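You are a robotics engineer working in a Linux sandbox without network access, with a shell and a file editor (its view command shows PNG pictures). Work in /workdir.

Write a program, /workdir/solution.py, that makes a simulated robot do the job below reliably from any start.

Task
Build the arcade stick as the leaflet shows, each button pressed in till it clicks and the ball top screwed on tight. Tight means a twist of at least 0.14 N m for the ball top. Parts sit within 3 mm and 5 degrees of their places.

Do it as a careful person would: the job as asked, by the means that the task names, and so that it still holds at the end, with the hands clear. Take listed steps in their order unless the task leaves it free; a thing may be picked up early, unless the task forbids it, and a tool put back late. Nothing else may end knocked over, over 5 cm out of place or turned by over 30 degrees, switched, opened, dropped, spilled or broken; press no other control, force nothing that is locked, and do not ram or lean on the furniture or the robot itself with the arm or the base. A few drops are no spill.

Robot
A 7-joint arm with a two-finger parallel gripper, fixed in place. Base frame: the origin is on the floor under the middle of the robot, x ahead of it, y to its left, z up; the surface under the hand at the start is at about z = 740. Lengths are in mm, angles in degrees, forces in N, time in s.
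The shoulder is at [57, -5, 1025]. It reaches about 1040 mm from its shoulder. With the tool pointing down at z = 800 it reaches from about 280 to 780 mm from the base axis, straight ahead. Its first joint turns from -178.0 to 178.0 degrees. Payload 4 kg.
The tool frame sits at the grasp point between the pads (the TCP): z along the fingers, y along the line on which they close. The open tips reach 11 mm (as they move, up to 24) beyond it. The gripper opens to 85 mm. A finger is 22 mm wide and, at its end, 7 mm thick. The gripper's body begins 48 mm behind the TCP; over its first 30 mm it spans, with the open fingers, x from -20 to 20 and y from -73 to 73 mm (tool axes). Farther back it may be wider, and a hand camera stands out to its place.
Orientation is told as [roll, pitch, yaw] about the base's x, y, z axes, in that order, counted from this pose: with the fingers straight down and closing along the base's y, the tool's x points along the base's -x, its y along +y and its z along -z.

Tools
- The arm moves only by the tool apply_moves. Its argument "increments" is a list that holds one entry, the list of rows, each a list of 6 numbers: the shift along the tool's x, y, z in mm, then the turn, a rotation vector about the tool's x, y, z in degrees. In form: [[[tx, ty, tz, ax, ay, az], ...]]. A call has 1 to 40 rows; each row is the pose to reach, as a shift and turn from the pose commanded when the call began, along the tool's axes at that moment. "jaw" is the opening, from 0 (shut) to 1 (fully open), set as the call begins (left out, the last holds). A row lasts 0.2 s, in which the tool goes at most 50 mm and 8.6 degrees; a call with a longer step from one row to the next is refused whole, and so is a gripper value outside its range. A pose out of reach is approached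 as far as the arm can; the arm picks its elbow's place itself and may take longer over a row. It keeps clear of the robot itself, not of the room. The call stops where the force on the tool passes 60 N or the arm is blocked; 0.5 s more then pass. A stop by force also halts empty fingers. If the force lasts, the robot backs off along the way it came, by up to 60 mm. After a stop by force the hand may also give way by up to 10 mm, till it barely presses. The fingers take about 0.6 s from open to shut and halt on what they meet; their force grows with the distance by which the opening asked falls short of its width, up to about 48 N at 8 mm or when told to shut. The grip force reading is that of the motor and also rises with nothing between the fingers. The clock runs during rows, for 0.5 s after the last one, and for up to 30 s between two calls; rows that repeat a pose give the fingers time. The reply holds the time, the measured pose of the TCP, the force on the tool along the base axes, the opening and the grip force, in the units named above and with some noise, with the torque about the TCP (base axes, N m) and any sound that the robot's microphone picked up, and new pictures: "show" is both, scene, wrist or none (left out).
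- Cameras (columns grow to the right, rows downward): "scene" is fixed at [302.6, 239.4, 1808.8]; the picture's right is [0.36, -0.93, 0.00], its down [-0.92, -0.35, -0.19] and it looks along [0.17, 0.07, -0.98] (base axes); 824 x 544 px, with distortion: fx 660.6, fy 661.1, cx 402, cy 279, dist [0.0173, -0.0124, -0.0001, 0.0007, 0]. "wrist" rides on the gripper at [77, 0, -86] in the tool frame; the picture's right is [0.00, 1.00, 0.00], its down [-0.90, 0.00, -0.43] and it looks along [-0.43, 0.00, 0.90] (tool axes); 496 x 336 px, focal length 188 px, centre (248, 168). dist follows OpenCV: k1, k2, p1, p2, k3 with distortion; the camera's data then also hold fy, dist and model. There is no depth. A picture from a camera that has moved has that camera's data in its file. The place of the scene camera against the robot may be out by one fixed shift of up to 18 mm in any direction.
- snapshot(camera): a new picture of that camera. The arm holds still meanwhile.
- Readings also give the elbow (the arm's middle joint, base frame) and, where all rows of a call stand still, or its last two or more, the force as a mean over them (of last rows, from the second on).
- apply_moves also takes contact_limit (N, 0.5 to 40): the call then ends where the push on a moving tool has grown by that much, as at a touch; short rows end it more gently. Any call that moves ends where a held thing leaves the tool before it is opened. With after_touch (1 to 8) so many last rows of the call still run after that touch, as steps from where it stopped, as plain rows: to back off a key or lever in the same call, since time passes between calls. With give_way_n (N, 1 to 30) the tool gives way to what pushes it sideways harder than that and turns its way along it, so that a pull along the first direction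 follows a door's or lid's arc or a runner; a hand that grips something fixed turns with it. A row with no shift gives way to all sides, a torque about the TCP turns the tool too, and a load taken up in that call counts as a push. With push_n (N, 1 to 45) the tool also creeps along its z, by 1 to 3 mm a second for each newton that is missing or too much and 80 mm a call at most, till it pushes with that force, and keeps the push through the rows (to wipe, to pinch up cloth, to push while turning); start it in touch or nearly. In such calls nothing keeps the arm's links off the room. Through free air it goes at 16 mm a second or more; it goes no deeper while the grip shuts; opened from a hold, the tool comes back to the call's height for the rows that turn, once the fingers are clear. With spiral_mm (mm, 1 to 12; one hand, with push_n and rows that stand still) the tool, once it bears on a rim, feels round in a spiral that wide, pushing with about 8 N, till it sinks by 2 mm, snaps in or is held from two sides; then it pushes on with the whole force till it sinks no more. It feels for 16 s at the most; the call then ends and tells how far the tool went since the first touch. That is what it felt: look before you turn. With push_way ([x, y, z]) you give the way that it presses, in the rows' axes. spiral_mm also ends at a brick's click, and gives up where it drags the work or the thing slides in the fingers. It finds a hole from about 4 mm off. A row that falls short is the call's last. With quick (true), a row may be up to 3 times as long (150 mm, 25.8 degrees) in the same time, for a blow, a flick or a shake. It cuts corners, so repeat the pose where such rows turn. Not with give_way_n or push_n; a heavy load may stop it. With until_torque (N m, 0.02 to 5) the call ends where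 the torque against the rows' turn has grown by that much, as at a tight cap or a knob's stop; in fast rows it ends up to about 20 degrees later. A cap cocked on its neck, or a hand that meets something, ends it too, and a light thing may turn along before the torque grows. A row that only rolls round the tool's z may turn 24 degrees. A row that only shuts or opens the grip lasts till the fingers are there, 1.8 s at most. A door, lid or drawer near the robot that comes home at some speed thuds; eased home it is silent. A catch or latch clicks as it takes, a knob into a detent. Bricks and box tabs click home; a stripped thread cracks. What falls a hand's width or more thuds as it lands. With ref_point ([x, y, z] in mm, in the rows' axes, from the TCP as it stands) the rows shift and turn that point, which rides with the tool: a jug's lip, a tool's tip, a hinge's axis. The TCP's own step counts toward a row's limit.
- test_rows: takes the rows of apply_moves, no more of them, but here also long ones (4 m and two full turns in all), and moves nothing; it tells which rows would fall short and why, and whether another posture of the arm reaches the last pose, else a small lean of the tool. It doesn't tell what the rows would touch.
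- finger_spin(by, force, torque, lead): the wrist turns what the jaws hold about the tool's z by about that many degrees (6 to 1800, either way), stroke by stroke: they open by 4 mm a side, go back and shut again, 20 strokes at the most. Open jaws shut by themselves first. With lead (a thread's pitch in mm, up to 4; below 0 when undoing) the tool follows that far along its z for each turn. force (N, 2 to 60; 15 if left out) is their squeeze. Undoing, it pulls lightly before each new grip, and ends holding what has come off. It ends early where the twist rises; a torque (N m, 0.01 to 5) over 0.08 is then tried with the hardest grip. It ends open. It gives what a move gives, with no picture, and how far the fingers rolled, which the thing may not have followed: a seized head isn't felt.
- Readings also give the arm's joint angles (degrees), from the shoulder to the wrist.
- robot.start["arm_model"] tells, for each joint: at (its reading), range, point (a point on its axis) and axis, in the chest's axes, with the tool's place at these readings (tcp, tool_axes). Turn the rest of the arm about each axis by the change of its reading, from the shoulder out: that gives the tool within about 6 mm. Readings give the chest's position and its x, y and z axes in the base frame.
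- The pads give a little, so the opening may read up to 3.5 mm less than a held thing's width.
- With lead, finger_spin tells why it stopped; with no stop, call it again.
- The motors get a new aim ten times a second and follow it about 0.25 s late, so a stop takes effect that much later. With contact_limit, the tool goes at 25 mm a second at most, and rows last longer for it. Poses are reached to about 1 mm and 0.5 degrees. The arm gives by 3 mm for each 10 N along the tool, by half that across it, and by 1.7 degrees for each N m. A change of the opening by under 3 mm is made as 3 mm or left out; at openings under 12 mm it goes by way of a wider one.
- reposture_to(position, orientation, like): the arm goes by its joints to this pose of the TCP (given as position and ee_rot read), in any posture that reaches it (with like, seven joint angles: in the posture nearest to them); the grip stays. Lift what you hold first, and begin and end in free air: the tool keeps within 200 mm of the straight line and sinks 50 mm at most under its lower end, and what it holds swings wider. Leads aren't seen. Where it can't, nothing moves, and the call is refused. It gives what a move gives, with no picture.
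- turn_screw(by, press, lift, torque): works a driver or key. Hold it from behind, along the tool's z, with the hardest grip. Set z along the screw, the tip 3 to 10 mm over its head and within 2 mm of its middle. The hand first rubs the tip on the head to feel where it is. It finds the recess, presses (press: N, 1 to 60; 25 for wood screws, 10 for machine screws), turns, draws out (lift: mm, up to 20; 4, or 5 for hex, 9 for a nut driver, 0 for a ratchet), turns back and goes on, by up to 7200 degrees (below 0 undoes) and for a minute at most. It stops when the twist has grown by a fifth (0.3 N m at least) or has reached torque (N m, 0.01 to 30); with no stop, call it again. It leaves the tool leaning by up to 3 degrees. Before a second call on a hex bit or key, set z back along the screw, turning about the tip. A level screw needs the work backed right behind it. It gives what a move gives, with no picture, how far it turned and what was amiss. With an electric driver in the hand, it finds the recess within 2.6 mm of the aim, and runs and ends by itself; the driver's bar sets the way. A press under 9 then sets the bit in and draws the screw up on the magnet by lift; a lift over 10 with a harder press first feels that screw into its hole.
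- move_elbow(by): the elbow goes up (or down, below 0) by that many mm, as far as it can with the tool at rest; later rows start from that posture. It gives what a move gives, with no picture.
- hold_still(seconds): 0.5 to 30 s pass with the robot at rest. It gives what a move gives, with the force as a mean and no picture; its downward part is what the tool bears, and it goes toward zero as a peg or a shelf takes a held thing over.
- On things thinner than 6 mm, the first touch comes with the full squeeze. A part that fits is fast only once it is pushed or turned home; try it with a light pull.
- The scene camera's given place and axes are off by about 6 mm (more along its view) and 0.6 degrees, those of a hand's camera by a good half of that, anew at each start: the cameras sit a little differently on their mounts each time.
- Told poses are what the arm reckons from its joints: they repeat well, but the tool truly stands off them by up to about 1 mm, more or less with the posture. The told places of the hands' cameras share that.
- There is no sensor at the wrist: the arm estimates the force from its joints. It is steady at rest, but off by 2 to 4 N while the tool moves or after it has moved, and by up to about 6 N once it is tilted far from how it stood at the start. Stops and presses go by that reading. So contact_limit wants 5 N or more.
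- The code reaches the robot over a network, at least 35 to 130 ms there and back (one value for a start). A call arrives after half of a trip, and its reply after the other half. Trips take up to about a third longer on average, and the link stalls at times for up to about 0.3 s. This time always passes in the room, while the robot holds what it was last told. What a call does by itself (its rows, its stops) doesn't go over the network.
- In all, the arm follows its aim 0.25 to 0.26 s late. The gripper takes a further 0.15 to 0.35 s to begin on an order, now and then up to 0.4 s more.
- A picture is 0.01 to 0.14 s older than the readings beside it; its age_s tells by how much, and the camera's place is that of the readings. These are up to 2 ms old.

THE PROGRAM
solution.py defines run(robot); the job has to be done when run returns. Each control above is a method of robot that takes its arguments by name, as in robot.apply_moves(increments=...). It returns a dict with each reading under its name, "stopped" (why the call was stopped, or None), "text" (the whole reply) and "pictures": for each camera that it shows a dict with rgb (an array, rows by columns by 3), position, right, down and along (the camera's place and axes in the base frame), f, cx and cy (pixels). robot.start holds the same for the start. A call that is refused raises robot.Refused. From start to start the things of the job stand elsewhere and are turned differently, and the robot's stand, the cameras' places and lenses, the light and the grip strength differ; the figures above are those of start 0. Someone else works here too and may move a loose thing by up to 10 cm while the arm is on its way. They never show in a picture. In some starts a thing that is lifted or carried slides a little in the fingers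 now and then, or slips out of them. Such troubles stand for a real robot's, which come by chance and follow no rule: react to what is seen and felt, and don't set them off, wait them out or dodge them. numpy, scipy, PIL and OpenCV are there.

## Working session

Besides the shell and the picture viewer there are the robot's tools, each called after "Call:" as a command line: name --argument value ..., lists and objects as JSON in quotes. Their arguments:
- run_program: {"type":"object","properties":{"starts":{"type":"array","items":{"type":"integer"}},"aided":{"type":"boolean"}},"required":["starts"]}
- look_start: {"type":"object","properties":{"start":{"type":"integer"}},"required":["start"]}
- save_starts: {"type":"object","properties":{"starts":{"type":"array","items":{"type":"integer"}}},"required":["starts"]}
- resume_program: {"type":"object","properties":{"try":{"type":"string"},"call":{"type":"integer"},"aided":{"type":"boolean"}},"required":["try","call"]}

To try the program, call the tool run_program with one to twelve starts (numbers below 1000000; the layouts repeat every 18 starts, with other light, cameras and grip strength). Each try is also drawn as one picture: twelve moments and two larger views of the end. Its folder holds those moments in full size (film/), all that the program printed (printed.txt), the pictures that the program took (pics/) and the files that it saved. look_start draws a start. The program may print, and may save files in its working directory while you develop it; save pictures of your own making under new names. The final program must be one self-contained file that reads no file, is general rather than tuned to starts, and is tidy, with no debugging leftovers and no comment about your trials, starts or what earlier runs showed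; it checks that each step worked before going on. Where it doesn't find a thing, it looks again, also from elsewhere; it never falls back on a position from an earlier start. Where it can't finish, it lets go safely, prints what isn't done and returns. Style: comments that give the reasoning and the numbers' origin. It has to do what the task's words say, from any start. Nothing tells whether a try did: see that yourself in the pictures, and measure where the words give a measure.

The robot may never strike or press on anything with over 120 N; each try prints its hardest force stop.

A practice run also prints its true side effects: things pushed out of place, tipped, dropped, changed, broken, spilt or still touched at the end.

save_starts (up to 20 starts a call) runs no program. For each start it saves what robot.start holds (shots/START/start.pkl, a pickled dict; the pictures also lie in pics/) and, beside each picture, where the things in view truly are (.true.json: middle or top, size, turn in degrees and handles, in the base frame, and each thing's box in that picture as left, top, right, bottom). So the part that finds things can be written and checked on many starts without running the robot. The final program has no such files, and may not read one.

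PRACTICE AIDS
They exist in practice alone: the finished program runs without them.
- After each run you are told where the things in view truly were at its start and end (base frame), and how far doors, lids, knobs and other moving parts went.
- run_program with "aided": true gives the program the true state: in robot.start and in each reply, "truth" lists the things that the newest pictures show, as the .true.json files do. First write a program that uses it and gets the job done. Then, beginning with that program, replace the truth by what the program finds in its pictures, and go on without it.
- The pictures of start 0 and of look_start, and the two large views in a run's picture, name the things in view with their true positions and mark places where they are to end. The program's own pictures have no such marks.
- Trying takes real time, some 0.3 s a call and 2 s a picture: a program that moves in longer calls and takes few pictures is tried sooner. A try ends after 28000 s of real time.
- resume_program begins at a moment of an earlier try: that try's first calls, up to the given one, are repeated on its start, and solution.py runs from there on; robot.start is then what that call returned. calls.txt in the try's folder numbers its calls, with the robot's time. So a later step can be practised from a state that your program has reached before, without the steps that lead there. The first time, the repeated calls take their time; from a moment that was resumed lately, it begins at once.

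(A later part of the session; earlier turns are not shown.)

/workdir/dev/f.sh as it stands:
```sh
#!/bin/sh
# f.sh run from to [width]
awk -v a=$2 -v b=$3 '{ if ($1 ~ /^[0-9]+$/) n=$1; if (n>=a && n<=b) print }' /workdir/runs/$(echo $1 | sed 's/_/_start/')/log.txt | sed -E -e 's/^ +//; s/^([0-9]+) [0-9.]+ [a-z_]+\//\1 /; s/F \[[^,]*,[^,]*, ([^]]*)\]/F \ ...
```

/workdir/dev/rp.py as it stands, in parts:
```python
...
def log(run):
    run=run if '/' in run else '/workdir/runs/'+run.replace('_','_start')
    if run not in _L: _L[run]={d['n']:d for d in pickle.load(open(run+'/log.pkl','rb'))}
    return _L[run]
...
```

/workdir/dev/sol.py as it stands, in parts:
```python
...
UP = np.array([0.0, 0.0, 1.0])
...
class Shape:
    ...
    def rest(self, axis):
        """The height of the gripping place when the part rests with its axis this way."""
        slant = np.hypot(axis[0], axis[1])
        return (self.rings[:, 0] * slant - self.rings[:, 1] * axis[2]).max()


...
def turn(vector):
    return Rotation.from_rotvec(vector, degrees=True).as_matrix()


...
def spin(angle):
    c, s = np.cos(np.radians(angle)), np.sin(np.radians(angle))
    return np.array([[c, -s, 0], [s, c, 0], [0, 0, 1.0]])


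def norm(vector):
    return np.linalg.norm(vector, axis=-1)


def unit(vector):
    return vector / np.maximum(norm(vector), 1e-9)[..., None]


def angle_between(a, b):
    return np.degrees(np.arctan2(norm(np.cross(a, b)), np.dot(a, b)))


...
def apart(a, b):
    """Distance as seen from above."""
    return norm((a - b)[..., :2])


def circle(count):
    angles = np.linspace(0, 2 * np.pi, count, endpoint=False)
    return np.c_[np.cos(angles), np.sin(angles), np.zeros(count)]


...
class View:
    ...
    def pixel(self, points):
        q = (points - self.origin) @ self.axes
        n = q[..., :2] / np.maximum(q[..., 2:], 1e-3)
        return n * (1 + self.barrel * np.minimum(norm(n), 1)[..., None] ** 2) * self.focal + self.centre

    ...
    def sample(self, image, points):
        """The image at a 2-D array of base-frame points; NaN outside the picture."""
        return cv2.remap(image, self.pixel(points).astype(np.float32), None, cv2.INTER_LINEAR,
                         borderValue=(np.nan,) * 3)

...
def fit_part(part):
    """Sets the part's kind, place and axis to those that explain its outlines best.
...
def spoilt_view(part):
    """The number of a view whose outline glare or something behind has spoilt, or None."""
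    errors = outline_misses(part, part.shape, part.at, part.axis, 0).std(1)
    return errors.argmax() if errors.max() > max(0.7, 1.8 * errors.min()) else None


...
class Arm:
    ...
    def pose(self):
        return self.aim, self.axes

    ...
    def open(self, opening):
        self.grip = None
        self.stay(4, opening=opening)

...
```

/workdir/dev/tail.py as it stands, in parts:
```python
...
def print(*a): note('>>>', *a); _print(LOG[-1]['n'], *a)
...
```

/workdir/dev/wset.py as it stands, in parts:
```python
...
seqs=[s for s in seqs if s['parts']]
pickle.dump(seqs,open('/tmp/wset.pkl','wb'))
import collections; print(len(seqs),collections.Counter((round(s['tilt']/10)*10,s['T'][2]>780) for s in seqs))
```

```bash
cd /workdir && cat > /tmp/w1.py <<'EOF'
from rp import *
import sol, copy
seqs=pickle.load(open('/tmp/wset.pkl','rb'))
hard=[s for s in seqs if s['tilt']>60 and s['T'][2]<780]; up=[s for s in seqs if s['tilt']<5 and s['T'][2]<780]
up=[s for s in up if len(s['parts'])>1][:25]+[s for s in up if len(s['parts'])==1][::12]
base=sol.outline_misses
def variant(f):
    def fit_outlines(part, shape, pose, start):
        def misses(x): return np.r_[f(base(part, shape, *pose(x), x[-1]).ravel()), 3 * x[-1]]
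        fit = least_squares(misses, [*start, 0], loss='soft_l1', f_scale=0.4, max_nfev=25)
        return np.sqrt(2 * fit.cost / len(fit.fun)), *pose(fit.x)
    return fit_outlines
V={'base':lambda m:m,'lin.4':lambda m:np.where(m>0,.4*m,1.3*m),'sat':lambda m:np.where(m>0,np.arcsinh(2*np.maximum(m,0))/2.5,m),'tanh':lambda m:np.where(m>0,.8*np.tanh(m/.8),m)}
for name in sys.argv[1:]:
    sol.fit_outlines=variant(V[name]); out={}
    for lab,S in (('hard',hard),('up',up)):
        ok=0; errs=[]; bad=[]
        for s in S:
            part=None
            for p in copy.deepcopy(s['parts']):
                p.outlines=(part.outlines if part else [])+p.outlines; part=p
                m,lead=fit_part(part)
                if spoilt_view(part) is not None: del part.outlines[spoilt_view(part)]; m,lead=fit_part(part)
            e=apart(part.at-5.6*part.axis,s['T']); good=abs(angle_between(part.axis,UP)-s['tilt'])<15 and e<3.5
            ok+=good; errs.append(e)
            if not good: bad.append(f"{s['run'].replace('_start','_')}:{s['first']}({len(s['parts'])})t{angle_between(part.axis,UP):.0f}")
        print(name,lab,ok,len(S),round(np.median(errs),2),bad,flush=True)
EOF
(timeout 560 ./py /tmp/w1.py base lin.4 > /tmp/c1.txt 2>&1) & timeout 560 ./py /tmp/w1.py sat tanh > /tmp/c2.txt 2>&1; wait; cat /tmp/c1.txt /tmp/c2.txt
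```

```text
base hard 28 43 1.23 ['015_15:49(4)t0', '015_15:64(4)t138', '015_17:74(4)t138', '015_17:85(4)t0', '020_123:66(2)t0', '020_123:78(3)t0', '020_123:91(3)t0', '020_123:105(2)t180', '029_199:64(4)t0', '044_216:23(2)t0', '044_216:106(4)t0', '044_224:28(4)t138', '044_224:39(4)t0', '044_224:163(4)t138', '044_226:58(3)t0']
base up 41 42 0.88 ['019_17:63(3)t138']
lin.4 hard 24 43 1.09 ['015_15:49(4)t0', '015_17:74(4)t0', '015_17:85(4)t0', '020_123:66(2)t0', '020_123:78(3)t0', '020_123:91(3)t0', '020_123:105(2)t0', '029_199:64(4)t0', '029_199:81(3)t0', '044_216:23(2)t0', '044_216:90(4)t0', '044_216:106(4)t0', '044_219:91(4)t0', '044_224:28(4)t138', '044_224:39(4)t0', '044_224:163(4)t138', '044_226:58(3)t0', '044_229:45(4)t0', '044_229:76(4)t0']
lin.4 up 42 42 0.76 []
sat hard 23 43 1.25 ['015_0:57(4)t0', '015_15:49(4)t0', '015_15:64(4)t0', '015_17:74(4)t0', '015_17:85(4)t0', '019_17:45(4)t0', '020_123:66(2)t0', '020_123:78(3)t0', '020_123:91(3)t0', '020_123:105(2)t0', '029_199:64(4)t0', '044_216:23(2)t0', '044_216:106(4)t0', '044_216:180(4)t0', '044_219:91(4)t0', '044_219:106(4)t0', '044_224:39(4)t0', '044_224:156(3)t0', '044_226:58(3)t0', '044_229:45(4)t0']
sat up 42 42 0.77 []
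tanh hard 15 43 1.07 ['015_0:57(4)t0', '015_15:49(4)t0', '015_15:64(4)t0', '015_17:74(4)t0', '015_17:85(4)t0', '019_17:45(4)t0', '020_123:66(2)t0', '020_123:78(3)t0', '020_123:91(3)t0', '020_123:105(2)t0', '029_199:64(4)t0', '029_199:81(3)t0', '044_1045:132(4)t0', '044_216:23(2)t0', '044_216:90(4)t0', '044_216:106(4)t0', '044_216:170(4)t0', '044_216:180(4)t0', '044_219:91(4)t0', '044_219:106(4)t0', '044_224:28(4)t0', '044_224:39(4)t0', '044_224:87(4)t0', '044_224:156(3)t0', '044_226:58(3)t0', '044_226:113(2)t0', '044_229:45(4)t0', '044_229:76(4)t0']
tanh up 41 42 0.79 ['014_4:25(3)t180']
```

```bash
cd /workdir && cat > /tmp/w2.py <<'EOF'
from rp import *
import sol, copy, time
seqs=pickle.load(open('/tmp/wset.pkl','rb'))
hard=[s for s in seqs if s['tilt']>60 and s['T'][2]<780]; up=[s for s in seqs if s['tilt']<5 and s['T'][2]<780]
up=[s for s in up if len(s['parts'])>1][:25]+[s for s in up if len(s['parts'])==1][::12]
CAP=float(sys.argv[1]); BLUR=float(sys.argv[2]); BASE=float(sys.argv[3])

def button_edges(shape, eye):
    """Points on the edges of an upright button that show from the eye, and the edges' directions."""
    (barrel, foot), (flange, under), (_, over), (plunger, top) = shape.rings
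    side = unit(np.cross(UP, eye))
    points, ways = [], []
    drums = (barrel, foot, under), (flange, under, over), (plunger, over, top)
    for radius, low, high in drums:
        points += [radius * circle(36) + height * UP for height in (low, high)]
        points += [sign * radius * side + np.arange(low + 1, high, 2)[:, None] * UP for sign in (-1, 1)]
        ways += [np.cross(UP, circle(36))] * 2 + [np.tile(UP, (len(points[-1]), 1))] * 2
    points, ways = np.concatenate(points), np.concatenate(ways)
    sight = points[:, None] + np.arange(1, 35)[:, None] * unit(eye)
    hidden = np.any([(apart(sight, 0) < radius - 0.1) & (low < sight[..., 2]) & (sight[..., 2] < high)
                     for radius, low, high in drums], (0, 2))
    return points[~hidden], ways[~hidden]

def fit_edges(part, views):
    shape = part.shape
    middle = part.at - 5.6 * part.axis
    shifts = np.dstack([*np.mgrid[-5:6, -5:6], np.zeros((11, 11))]).reshape(-1, 3)
    slopes = []
    for view in views:
        light = cv2.GaussianBlur(np.log(view.rgb[..., 2] + 20), (0, 0), BLUR)
        slopes.append(np.dstack(np.gradient(light)))
    fits = []
    for tilt in shape.tilts:
        for way in range(0, 360, 10) if tilt % 180 else [0]:
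            turned = spin(way) @ turn((0, tilt, 0))
            axis = turned @ UP
            at = np.r_[(middle + 5.6 * axis)[:2], part.floor + shape.rest(axis)]
            score = 0
            for view, slope in zip(views, slopes):
                points, ways = button_edges(shape, (view.origin - at) @ turned)
                points, ways = points @ turned.T + at, ways @ turned.T
                along = view.pixel(points + ways) - view.pixel(points)
                seen = np.nan_to_num(view.sample(slope, points + shifts[:, None]))
                across = abs(seen[..., 0] * along[:, 0] - seen[..., 1] * along[:, 1]) / norm(along)
                para = abs(seen[..., 1] * along[:, 0] + seen[..., 0] * along[:, 1]) / norm(along)
                score = score + (np.tanh(across / CAP) - np.tanh(para / CAP) - BASE) @ norm(along) / norm(along).sum() ** 0.5
            fits.append((score.max(), at + shifts[score.argmax()], axis))
    fits.sort(key=lambda f: -f[0])
    best, part.at, part.axis = fits[0]
    return best, max(f[0] for f in fits if angle_between(f[2], part.axis) > 35)

try: fitted=pickle.load(open('/tmp/wfit.pkl','rb'))
except Exception:
    fitted={}
    for s in hard+up:
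        part=None
        for p in copy.deepcopy(s['parts']):
            p.outlines=(part.outlines if part else [])+p.outlines; part=p
            m,lead=fit_part(part)
            if spoilt_view(part) is not None: del part.outlines[spoilt_view(part)]; m,lead=fit_part(part)
        fitted[s['run'],s['first']]=part,m,lead
    pickle.dump(fitted,open('/tmp/wfit.pkl','wb'))
for lab,S in (('hard',hard),('up',up)):
    ok=0; errs=[]; bad=[]; ratios=[]; t0=time.time()
    for s in S:
        part,m,lead=copy.deepcopy(fitted[s['run'],s['first']])
        views=[view(dict(pictures=p,state=st)) for p,st in s['crops']]
        a,b=fit_edges(part,views)
        e=apart(part.at-5.6*part.axis,s['T']); good=abs(angle_between(part.axis,UP)-s['tilt'])<15 and e<3.5
        ok+=good; errs.append(e); ratios.append(b/a)
        if not good: bad.append(f"{s['run'].replace('_start','_')}:{s['first']}({len(s['parts'])})t{angle_between(part.axis,UP):.0f}/{s['tilt']:.0f} e{e:.0f} r{b/a:.2f}")
    print(sys.argv[1:],lab,ok,len(S),round(np.median(errs),2),np.percentile(ratios,[50,90]).round(2).tolist(),bad,round((time.time()-t0)/len(S),2),flush=True)
EOF
timeout 570 ./py /tmp/w2.py 0.04 0.7 0; (./py /tmp/w2.py 0.02 0.7 0.1 > /tmp/c1.txt) & ./py /tmp/w2.py 0.08 0.7 0 > /tmp/c2.txt; wait; cat /tmp/c1.txt /tmp/c2.txt
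```

```text
['0.04', '0.7', '0'] hard 41 43 1.27 [0.85, 0.94] ['044_224:156(3)t138/82 e2 r0.93', '044_224:177(4)t0/83 e3 r1.00'] 0.91
['0.04', '0.7', '0'] up 42 42 1.14 [0.7, 0.87] [] 0.54
['0.02', '0.7', '0.1'] hard 28 43 1.63 [0.91, 0.97] ['015_0:57(4)t0/82 e4 r0.85', '015_15:49(4)t0/82 e4 r0.95', '015_15:64(4)t0/82 e6 r0.97', '020_123:66(2)t138/82 e5 r0.98', '020_123:78(3)t84/82 e4 r0.95', '020_123:91(3)t138/82 e4 r0.94', '020_123:105(2)t138/82 e4 r0.97', '044_216:90(4)t84/82 e6 r0.97', '044_224:39(4)t0/82 e6 r0.94', '044_224:87(4)t138/83 e2 r0.91', '044_224:156(3)t138/82 e2 r0.96', '044_224:163(4)t0/82 e5 r0.90', '044_224:177(4)t0/83 e3 r0.86', '044_226:113(2)t180/82 e4 r0.84', '044_229:62(4)t138/82 e7 r0.93'] 0.9
['0.02', '0.7', '0.1'] up 41 42 1.43 [0.67, 0.87] ['028_21:9(1)t138/0 e2 r0.97'] 0.56
['0.08', '0.7', '0'] hard 42 43 1.2 [0.78, 0.9] ['044_224:156(3)t138/82 e2 r1.00'] 0.91
['0.08', '0.7', '0'] up 42 42 1.0 [0.69, 0.91] [] 0.56
```

```bash
cd /workdir && (./py /tmp/w2.py 0.14 0.7 0 > /tmp/c1.txt; ./py /tmp/w2.py 0.08 1.0 0 >> /tmp/c1.txt) & cd /workdir; ./py /tmp/w2.py 0.1 0.5 0 > /tmp/c2.txt; wait; cat /tmp/c1.txt /tmp/c2.txt; sh dev/f.sh 044_219 288 328 170; sh dev/f.sh 044_1047 183 222 170 | grep -v examine
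```

```text
['0.14', '0.7', '0'] hard 41 43 1.23 [0.76, 0.91] ['020_123:105(2)t180/82 e2 r1.00', '044_224:177(4)t138/83 e3 r0.98'] 0.9
['0.14', '0.7', '0'] up 42 42 0.88 [0.68, 0.93] [] 0.53
['0.08', '1.0', '0'] hard 36 43 1.33 [0.88, 0.96] ['015_0:57(4)t138/82 e5 r1.00', '020_123:66(2)t180/82 e1 r0.94', '020_123:105(2)t180/82 e1 r0.90', '029_199:81(3)t138/82 e2 r0.97', '044_224:156(3)t138/82 e2 r0.90', '044_224:163(4)t138/82 e3 r0.97', '044_224:177(4)t138/83 e3 r0.92'] 0.9
['0.08', '1.0', '0'] up 42 42 0.96 [0.74, 0.95] [] 0.54
['0.1', '0.5', '0'] hard 43 43 1.12 [0.71, 0.84] [] 0.92
['0.1', '0.5', '0'] up 42 42 0.87 [0.65, 0.91] [] 0.54
288 press/push/stay [427.6, 445.0, 824.5] F 34.1 w 0.0  {'heard': 'snap'}
289 press/rise/go [427.9, 445.0, 857.7] F 1.2 w 0.0  
290 examine/look [594.4, 444.1, 828.5] F -0.6 w 84.6  
FIT_PART green [602.1 440.7 756.2] [ 1.  -0.1  0.1] views 1 misfit 0.55 lead 0.04 TRUE green button d=[-5.1  2.3 -0.2] tilt 82 yaw 52.0
291 examine/look [610.8, 420.4, 841.1] F 0.5 w 84.6  
292 examine/look [611.6, 418.5, 821.3] F 0.8 w 84.6  
FIT_PART green [602.7 441.5 756.2] [ 1.  -0.   0.1] views 2 misfit 0.83 lead 0.22 TRUE green button d=[-5.7  1.5 -0.2] tilt 82 yaw 52.0
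293 examine/look [602.2, 441.9, 846.3] F -0.9 w 84.6  
FIT_PART green [602.3 441.1 756.2] [ 1.  -0.   0.1] views 3 misfit 0.79 lead 0.24 TRUE green button d=[-5.3  1.9 -0.2] tilt 82 yaw 52.0
FIT_PART green [602.2 440.5 756.2] [ 1.  -0.1  0.1] views 2 misfit 0.55 lead 0.23 TRUE green button d=[-5.2  2.5 -0.2] tilt 82 yaw 52.0
ASIDE green [  -9.5 -123.6  -35.4] tilt 84 dir 229 r 699
294 rake/rake/travel [584.9, 451.6, 819.9] F 0.2 w 0.0  
295 rake/feel/go [585.3, 452.6, 794.5] F 5.8 w 0.0  
296 rake/feel/go [607.3, 418.0, 800.3] F 12.2 w 0.0  
297 rake/rise/go [605.9, 416.7, 820.0] F 0.9 w 0.0  
>>> RAKED green [  -9.5 -123.6  -35.4] tilt 84
298 examine/look [614.7, 419.0, 826.0] F 0.2 w 85.0  
FIT_PART green [602.6 424.7 758.7] [0. 0. 1.] views 1 misfit 0.60 lead 0.09 TRUE green button d=[ 2.4  3.3 -0.7] tilt 107 yaw 112.0
299 examine/look [617.6, 405.9, 859.6] F 0.4 w 85.0  
300 examine/look [616.7, 406.3, 824.6] F 0.1 w 85.0  
FIT_PART green [597.3 424.6 756.2] [-0.9 -0.3  0.1] views 2 misfit 1.05 lead 0.19 TRUE green button d=[7.7 3.4 1.8] tilt 107 yaw 112.0
301 examine/look [601.6, 420.7, 859.9] F -1.1 w 85.0  
302 examine/look [597.3, 424.5, 825.6] F 0.3 w 85.0  
FIT_PART green [597.3 424.5 756.2] [-1.  -0.3  0.1] views 3 misfit 0.97 lead 0.18 TRUE green button d=[7.7 3.5 1.8] tilt 107 yaw 112.0
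FIT_PART green [597.3 425.3 756.2] [-1.  -0.2  0.1] views 2 misfit 0.93 lead 0.30 TRUE green button d=[7.7 2.7 1.8] tilt 107 yaw 112.0
303 examine/look [559.9, 429.7, 859.1] F -2.2 w 85.0  
ASIDE green [ -18.6 -110.3  -35.4] tilt 84 dir 67 r 685
304 rake/rake/travel [585.2, 429.4, 851.9] F -2.2 w 0.0  
305 rake/rake/travel [596.6, 429.4, 824.5] F -0.3 w 0.0  
306 rake/feel/go [595.8, 429.7, 811.2] F 1.8 w 0.0 TOUCH
307 rake/feel/go [630.5, 409.4, 810.9] F 1.1 w 0.0  
308 rake/rise/go [630.5, 409.5, 841.0] F -0.3 w 0.0  
>>> RAKED green [ -18.6 -110.3  -35.4] tilt 84
309 examine/look [618.8, 413.1, 826.8] F 0.3 w 85.0  
310 examine/look [619.0, 413.1, 826.7] F -0.9 w 85.0  
FIT_PART green [602.6 425.2 758.7] [0. 0. 1.] views 1 misfit 0.82 lead 0.12 TRUE green button d=[ 2.4  2.8 -0.7] tilt 107 yaw 112.0
311 examine/look [618.2, 406.5, 859.3] F 0.2 w 85.0  
312 examine/look [617.4, 406.6, 824.3] F 0.8 w 85.0  
FIT_PART green [600.  434.2 756.2] [-0.4  0.9  0.1] views 2 misfit 1.12 lead 0.14 TRUE green button d=[ 5.  -6.2  1.8] tilt 107 yaw 112.0
FIT_PART green [595.8 427.9 756.2] [-1.  -0.1  0.1] views 1 misfit 0.78 lead 0.06 TRUE green button d=[9.2 0.1 1.8] tilt 107 yaw 112.0
313 examine/look [603.8, 420.0, 859.7] F 0.0 w 85.0  
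314 examine/look [595.5, 427.6, 825.7] F -1.0 w 85.0  
FIT_PART green [613.2 429.1 756.2] [1.  0.2 0.1] views 2 misfit 1.13 lead 0.24 TRUE green button d=[-8.2 -1.1  1.8] tilt 107 yaw 112.0
315 examine/look [603.0, 411.9, 860.1] F -0.8 w 85.0  
316 examine/look [609.4, 397.9, 840.4] F 0.2 w 84.6  
ASIDE green [ -25.3 -125.2  -35.4] tilt 84 dir 245 r 700
317 rake/rake/travel [609.6, 398.0, 840.5] F 0.5 w 85.0  {'out of reach, approached as far as the arm can': 'row 1'}
318 rake/rake/travel [610.8, 428.1, 825.3] F 1.6 w 0.0  
319 rake/feel/go [610.6, 427.8, 799.1] F 5.1 w 0.0  
320 rake/feel/go [631.0, 393.4, 795.5] F 0.3 w 0.0  
321 rake/rise/go [630.6, 392.8, 825.4] F 0.2 w 0.0  
>>> RAKED green [ -25.3 -125.2  -35.4] tilt 84
322 examine/look [625.6, 407.2, 846.5] F -1.0 w 84.6  
FIT_PART green [628.6 420.2 758.7] [0. 0. 1.] views 1 misfit 0.32 lead 0.16 TRUE green button d=[-1.6 -0.2 -6.7] tilt 179 yaw 83.0
323 examine/look [642.3, 384.2, 862.1] F 0.4 w 84.6  
324 examine/look [628.6, 420.2, 848.2] F 0.9 w 84.6  
325 examine/look [628.6, 420.0, 848.0] F 1.0 w 84.6  
FIT_PART green [628.3 420.4 758.7] [0. 0. 1.] views 2 misfit 0.44 lead 0.01 TRUE green button d=[-1.3 -0.4 -6.7] tilt 179 yaw 83.0
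326 examine/look [598.9, 443.5, 861.6] F 0.0 w 84.6  
FIT_PART green [628.4 420.2 758.7] [0. 0. 1.] views 3 misfit 0.48 lead 0.04 TRUE green button d=[-1.4 -0.2 -6.7] tilt 179 yaw 83.0
FIT_PART green [628.6 419.9 758.7] [0. 0. 1.] views 2 misfit 0.43 lead 0.15 TRUE green button d=[-1.6  0.1 -6.7] tilt 179 yaw 83.0
ASIDE green [ -42.  -131.8  -32.9] tilt 0 dir 232 r 707
>>> button 8 (green): the green part lies where it can not be got at
327 rise/go [599.1, 443.1, 902.7] F 0.2 w 84.6  
328 look [536.7, 386.2, 871.8] F 0.0 w 84.6  
SHOWS_BUTTON False (7, 'green')
FIT_PART blue [588.9 446.7 757.6] [0. 0. 1.] views 2 misfit 1.29 lead 0.01 TRUE blue button d=[ 1.1  0.3 -5.6] tilt 180 yaw 72.0
FIT_PART blue [588.4 446.1 757.6] [0. 0. 1.] views 3 misfit 1.20 lead 0.07 TRUE blue button d=[ 1.6  0.9 -5.6] tilt 180 yaw 72.0
ASIDE blue [   2.2 -115.5  -32.9] tilt 0 dir 232 r 692
187 rake/rake/travel [600.2, 444.1, 816.6] F 0.9 w 0.0  
188 rake/feel/go [601.5, 444.0, 789.6] F 5.2 w 0.0  
189 rake/feel/go [635.1, 424.0, 786.0] F 1.0 w 0.0  
190 rake/rise/go [635.0, 424.3, 816.2] F -0.6 w 0.0  
>>> RAKED blue [   2.2 -115.5  -32.9] tilt 0
FIT_PART blue [590.2 446.9 743.9] [ 0.  0. -1.] views 1 misfit 0.51 lead 0.04 TRUE blue button d=[-0.2  0.1  8.1] tilt 180 yaw 79.0
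FIT_PART blue [588.7 447.4 757.6] [0. 0. 1.] views 2 misfit 1.17 lead 0.02 TRUE blue button d=[ 1.3 -0.4 -5.6] tilt 180 yaw 79.0
FIT_PART blue [590.2 446.9 743.9] [ 0. -0. -1.] views 1 misfit 0.51 lead 0.04 TRUE blue button d=[-0.2  0.1  8.1] tilt 180 yaw 79.0
FIT_PART blue [589.8 446.9 743.9] [ 0. -0. -1.] views 2 misfit 0.53 lead 0.05 TRUE blue button d=[0.2 0.1 8.1] tilt 180 yaw 79.0
ASIDE blue [   1.9 -117.   -46.6] tilt 180 dir 232 r 693
>>> button 7 (blue): the blue part lies where it can not be got at
198 rise/go [614.4, 418.9, 887.7] F -0.6 w 85.3  
199 look [427.2, 445.4, 871.2] F -0.1 w 85.3  
SHOWS_BUTTON False (6, 'blue')
FIT_PART blue [590.9 441.  755.1] [ 0.8 -0.6  0.1] views 1 misfit 1.09 lead 0.04 TRUE blue button d=[-0.9  6.  -3.1] tilt 180 yaw 79.0
FIT_PART blue [588.5 447.4 757.6] [0. 0. 1.] views 2 misfit 1.30 lead 0.01 TRUE blue button d=[ 1.5 -0.4 -5.6] tilt 180 yaw 79.0
FIT_PART blue [588.  446.6 757.6] [0. 0. 1.] views 3 misfit 1.20 lead 0.06 TRUE blue button d=[ 2.   0.4 -5.6] tilt 180 yaw 79.0
ASIDE blue [   2.8 -115.4  -32.9] tilt 0 dir 232 r 692
205 rake/rake/travel [580.4, 456.0, 815.9] F -0.5 w 0.0  
206 rake/feel/go [580.7, 456.2, 789.6] F 4.9 w 0.0  
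207 rake/feel/go [614.9, 437.5, 789.8] F 4.4 w 0.0  
208 rake/rise/go [614.6, 436.8, 815.7] F -1.3 w 0.0  
>>> RAKED blue [   2.8 -115.4  -32.9] tilt 0
FIT_PART blue [624.7 429.  743.9] [ 0.  0. -1.] views 1 misfit 0.44 lead 0.07 TRUE blue button d=[ 0.3 -0.   8.1] tilt 180 yaw 79.0
FIT_PART blue [624.7 429.  743.9] [ 0.  0. -1.] views 2 misfit 0.49 lead 0.16 TRUE blue button d=[0.3 0.  8.1] tilt 180 yaw 79.0
FIT_PART blue [624.3 428.9 743.9] [ 0. -0. -1.] views 3 misfit 0.49 lead 0.12 TRUE blue button d=[0.7 0.1 8.1] tilt 180 yaw 79.0
FIT_PART blue [624.4 429.  743.9] [ 0.  0. -1.] views 4 misfit 0.56 lead 0.11 TRUE blue button d=[ 0.6 -0.   8.1] tilt 180 yaw 79.0
ASIDE blue [ -33.5 -133.2  -46.6] tilt 180 dir 232 r 709
216 grip/close_on/travel [622.1, 427.4, 821.7] F 1.0 w 69.9  
LOOK_AGAIN blue [624.3 428.5 743.9] TRUE blue button d=[0.7 0.5 8.1] tilt 180 yaw 79.0
217 grip/close_on/go [621.6, 426.0, 810.6] F 1.1 w 47.3  
218 close_on/feel/go [621.5, 426.6, 775.9] F 2.1 w 47.3  
219 grip/close_on/stay [621.6, 426.6, 777.0] F 1.1 w 28.9  
220 grip/rise/go [621.6, 426.5, 796.6] F -0.6 w 28.9  
GRIP blue r 709 [ 0. -0. 10.]
221 set_aside/put_down/travel [220.7, 514.3, 838.7] F 0.3 w 0.0 the held thing left the tool
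>>> button 7 (blue): the part slipped out of the fingers
222 rise/go [220.1, 513.9, 878.9] F 0.2 w 0.0  
```

View /workdir/runs/044_start229/film.png

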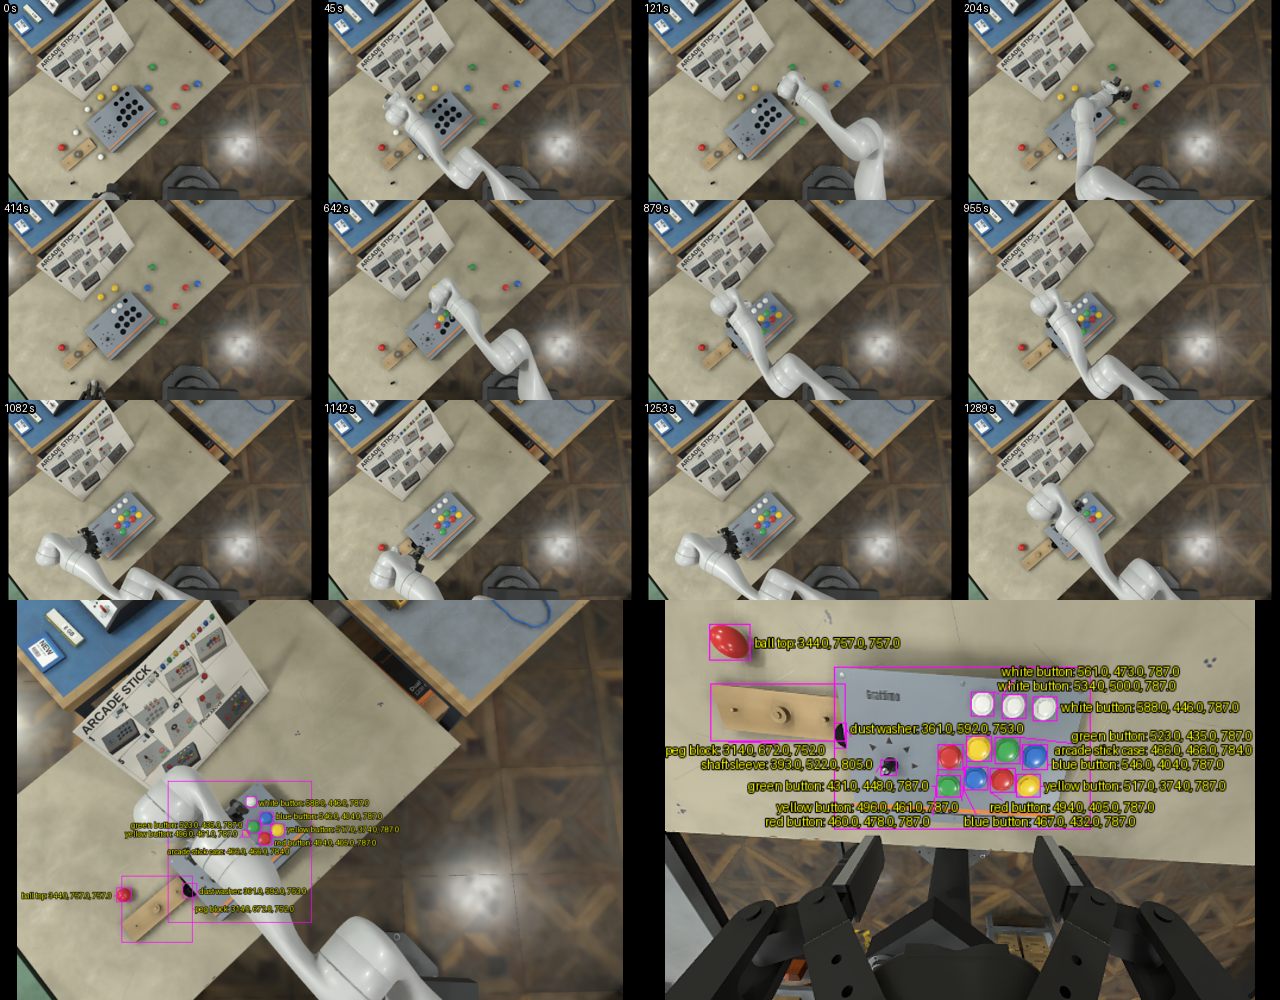

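```bash
cd /workdir && wc -l src/*.py dev/clean_v3.py && cat /tmp/w2.py && cat dev/mk.sh
```

```text
   171 src/a_head.py
   486 src/b_see.py
   237 src/c_world.py
   173 src/d_arm.py
   783 src/e_job.py
  1815 dev/clean_v3.py
  3665 total
from rp import *
import sol, copy, time
seqs=pickle.load(open('/tmp/wset.pkl','rb'))
hard=[s for s in seqs if s['tilt']>60 and s['T'][2]<780]; up=[s for s in seqs if s['tilt']<5 and s['T'][2]<780]
up=[s for s in up if len(s['parts'])>1][:25]+[s for s in up if len(s['parts'])==1][::12]
CAP=float(sys.argv[1]); BLUR=float(sys.argv[2]); BASE=float(sys.argv[3])

def button_edges(shape, eye):
    """Points on the edges of an upright button that show from the eye, and the edges' directions."""
    (barrel, foot), (flange, under), (_, over), (plunger, top) = shape.rings
    side = unit(np.cross(UP, eye))
    points, ways = [], []
    drums = (barrel, foot, under), (flange, under, over), (plunger, over, top)
    for radius, low, high in drums:
        points += [radius * circle(36) + height * UP for height in (low, high)]
        points += [sign * radius * side + np.arange(low + 1, high, 2)[:, None] * UP for sign in (-1, 1)]
        ways += [np.cross(UP, circle(36))] * 2 + [np.tile(UP, (len(points[-1]), 1))] * 2
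    points, ways = np.concatenate(points), np.concatenate(ways)
    sight = points[:, None] + np.arange(1, 35)[:, None] * unit(eye)
    hidden = np.any([(apart(sight, 0) < radius - 0.1) & (low < sight[..., 2]) & (sight[..., 2] < high)
                     for radius, low, high in drums], (0, 2))
    return points[~hidden], ways[~hidden]

def fit_edges(part, views):
    shape = part.shape
    middle = part.at - 5.6 * part.axis
    shifts = np.dstack([*np.mgrid[-5:6, -5:6], np.zeros((11, 11))]).reshape(-1, 3)
    slopes = []
    for view in views:
        light = cv2.GaussianBlur(np.log(view.rgb[..., 2] + 20), (0, 0), BLUR)
        slopes.append(np.dstack(np.gradient(light)))
    fits = []
    for tilt in shape.tilts:
        for way in range(0, 360, 10) if tilt % 180 else [0]:
            turned = spin(way) @ turn((0, tilt, 0))
            axis = turned @ UP
            at = np.r_[(middle + 5.6 * axis)[:2], part.floor + shape.rest(axis)]
            score = 0
            for view, slope in zip(views, slopes):
                points, ways = button_edges(shape, (view.origin - at) @ turned)
                points, ways = points @ turned.T + at, ways @ turned.T
                along = view.pixel(points + ways) - view.pixel(points)
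                seen = np.nan_to_num(view.sample(slope, points + shifts[:, None]))
                across = abs(seen[..., 0] * along[:, 0] - seen[..., 1] * along[:, 1]) / norm(along)
                para = abs(seen[..., 1] * along[:, 0] + seen[..., 0] * along[:, 1]) / norm(along)
                score = score + (np.tanh(across / CAP) - np.tanh(para / CAP) - BASE) @ norm(along) / norm(along).sum() ** 0.5
            fits.append((score.max(), at + shifts[score.argmax()], axis))
    fits.sort(key=lambda f: -f[0])
    best, part.at, part.axis = fits[0]
    return best, max(f[0] for f in fits if angle_between(f[2], part.axis) > 35)

try: fitted=pickle.load(open('/tmp/wfit.pkl','rb'))
except Exception:
    fitted={}
    for s in hard+up:
        part=None
        for p in copy.deepcopy(s['parts']):
            p.outlines=(part.outlines if part else [])+p.outlines; part=p
            m,lead=fit_part(part)
            if spoilt_view(part) is not None: del part.outlines[spoilt_view(part)]; m,lead=fit_part(part)
        fitted[s['run'],s['first']]=part,m,lead
    pickle.dump(fitted,open('/tmp/wfit.pkl','wb'))
for lab,S in (('hard',hard),('up',up)):
    ok=0; errs=[]; bad=[]; ratios=[]; t0=time.time()
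    for s in S:
        part,m,lead=copy.deepcopy(fitted[s['run'],s['first']])
        views=[view(dict(pictures=p,state=st)) for p,st in s['crops']]
        a,b=fit_edges(part,views)
        e=apart(part.at-5.6*part.axis,s['T']); good=abs(angle_between(part.axis,UP)-s['tilt'])<15 and e<3.5
        ok+=good; errs.append(e); ratios.append(b/a)
        if not good: bad.append(f"{s['run'].replace('_start','_')}:{s['first']}({len(s['parts'])})t{angle_between(part.axis,UP):.0f}/{s['tilt']:.0f} e{e:.0f} r{b/a:.2f}")
    print(sys.argv[1:],lab,ok,len(S),round(np.median(errs),2),np.percentile(ratios,[50,90]).round(2).tolist(),bad,round((time.time()-t0)/len(S),2),flush=True)
#!/bin/sh
cd /workdir; cat src/a_head.py src/b_see.py src/c_world.py src/d_arm.py src/e_job.py > dev/sol.py
cat dev/sol.py "$@" > solution.py
python -c "import ast;ast.parse(open('/workdir/solution.py').read())"
```

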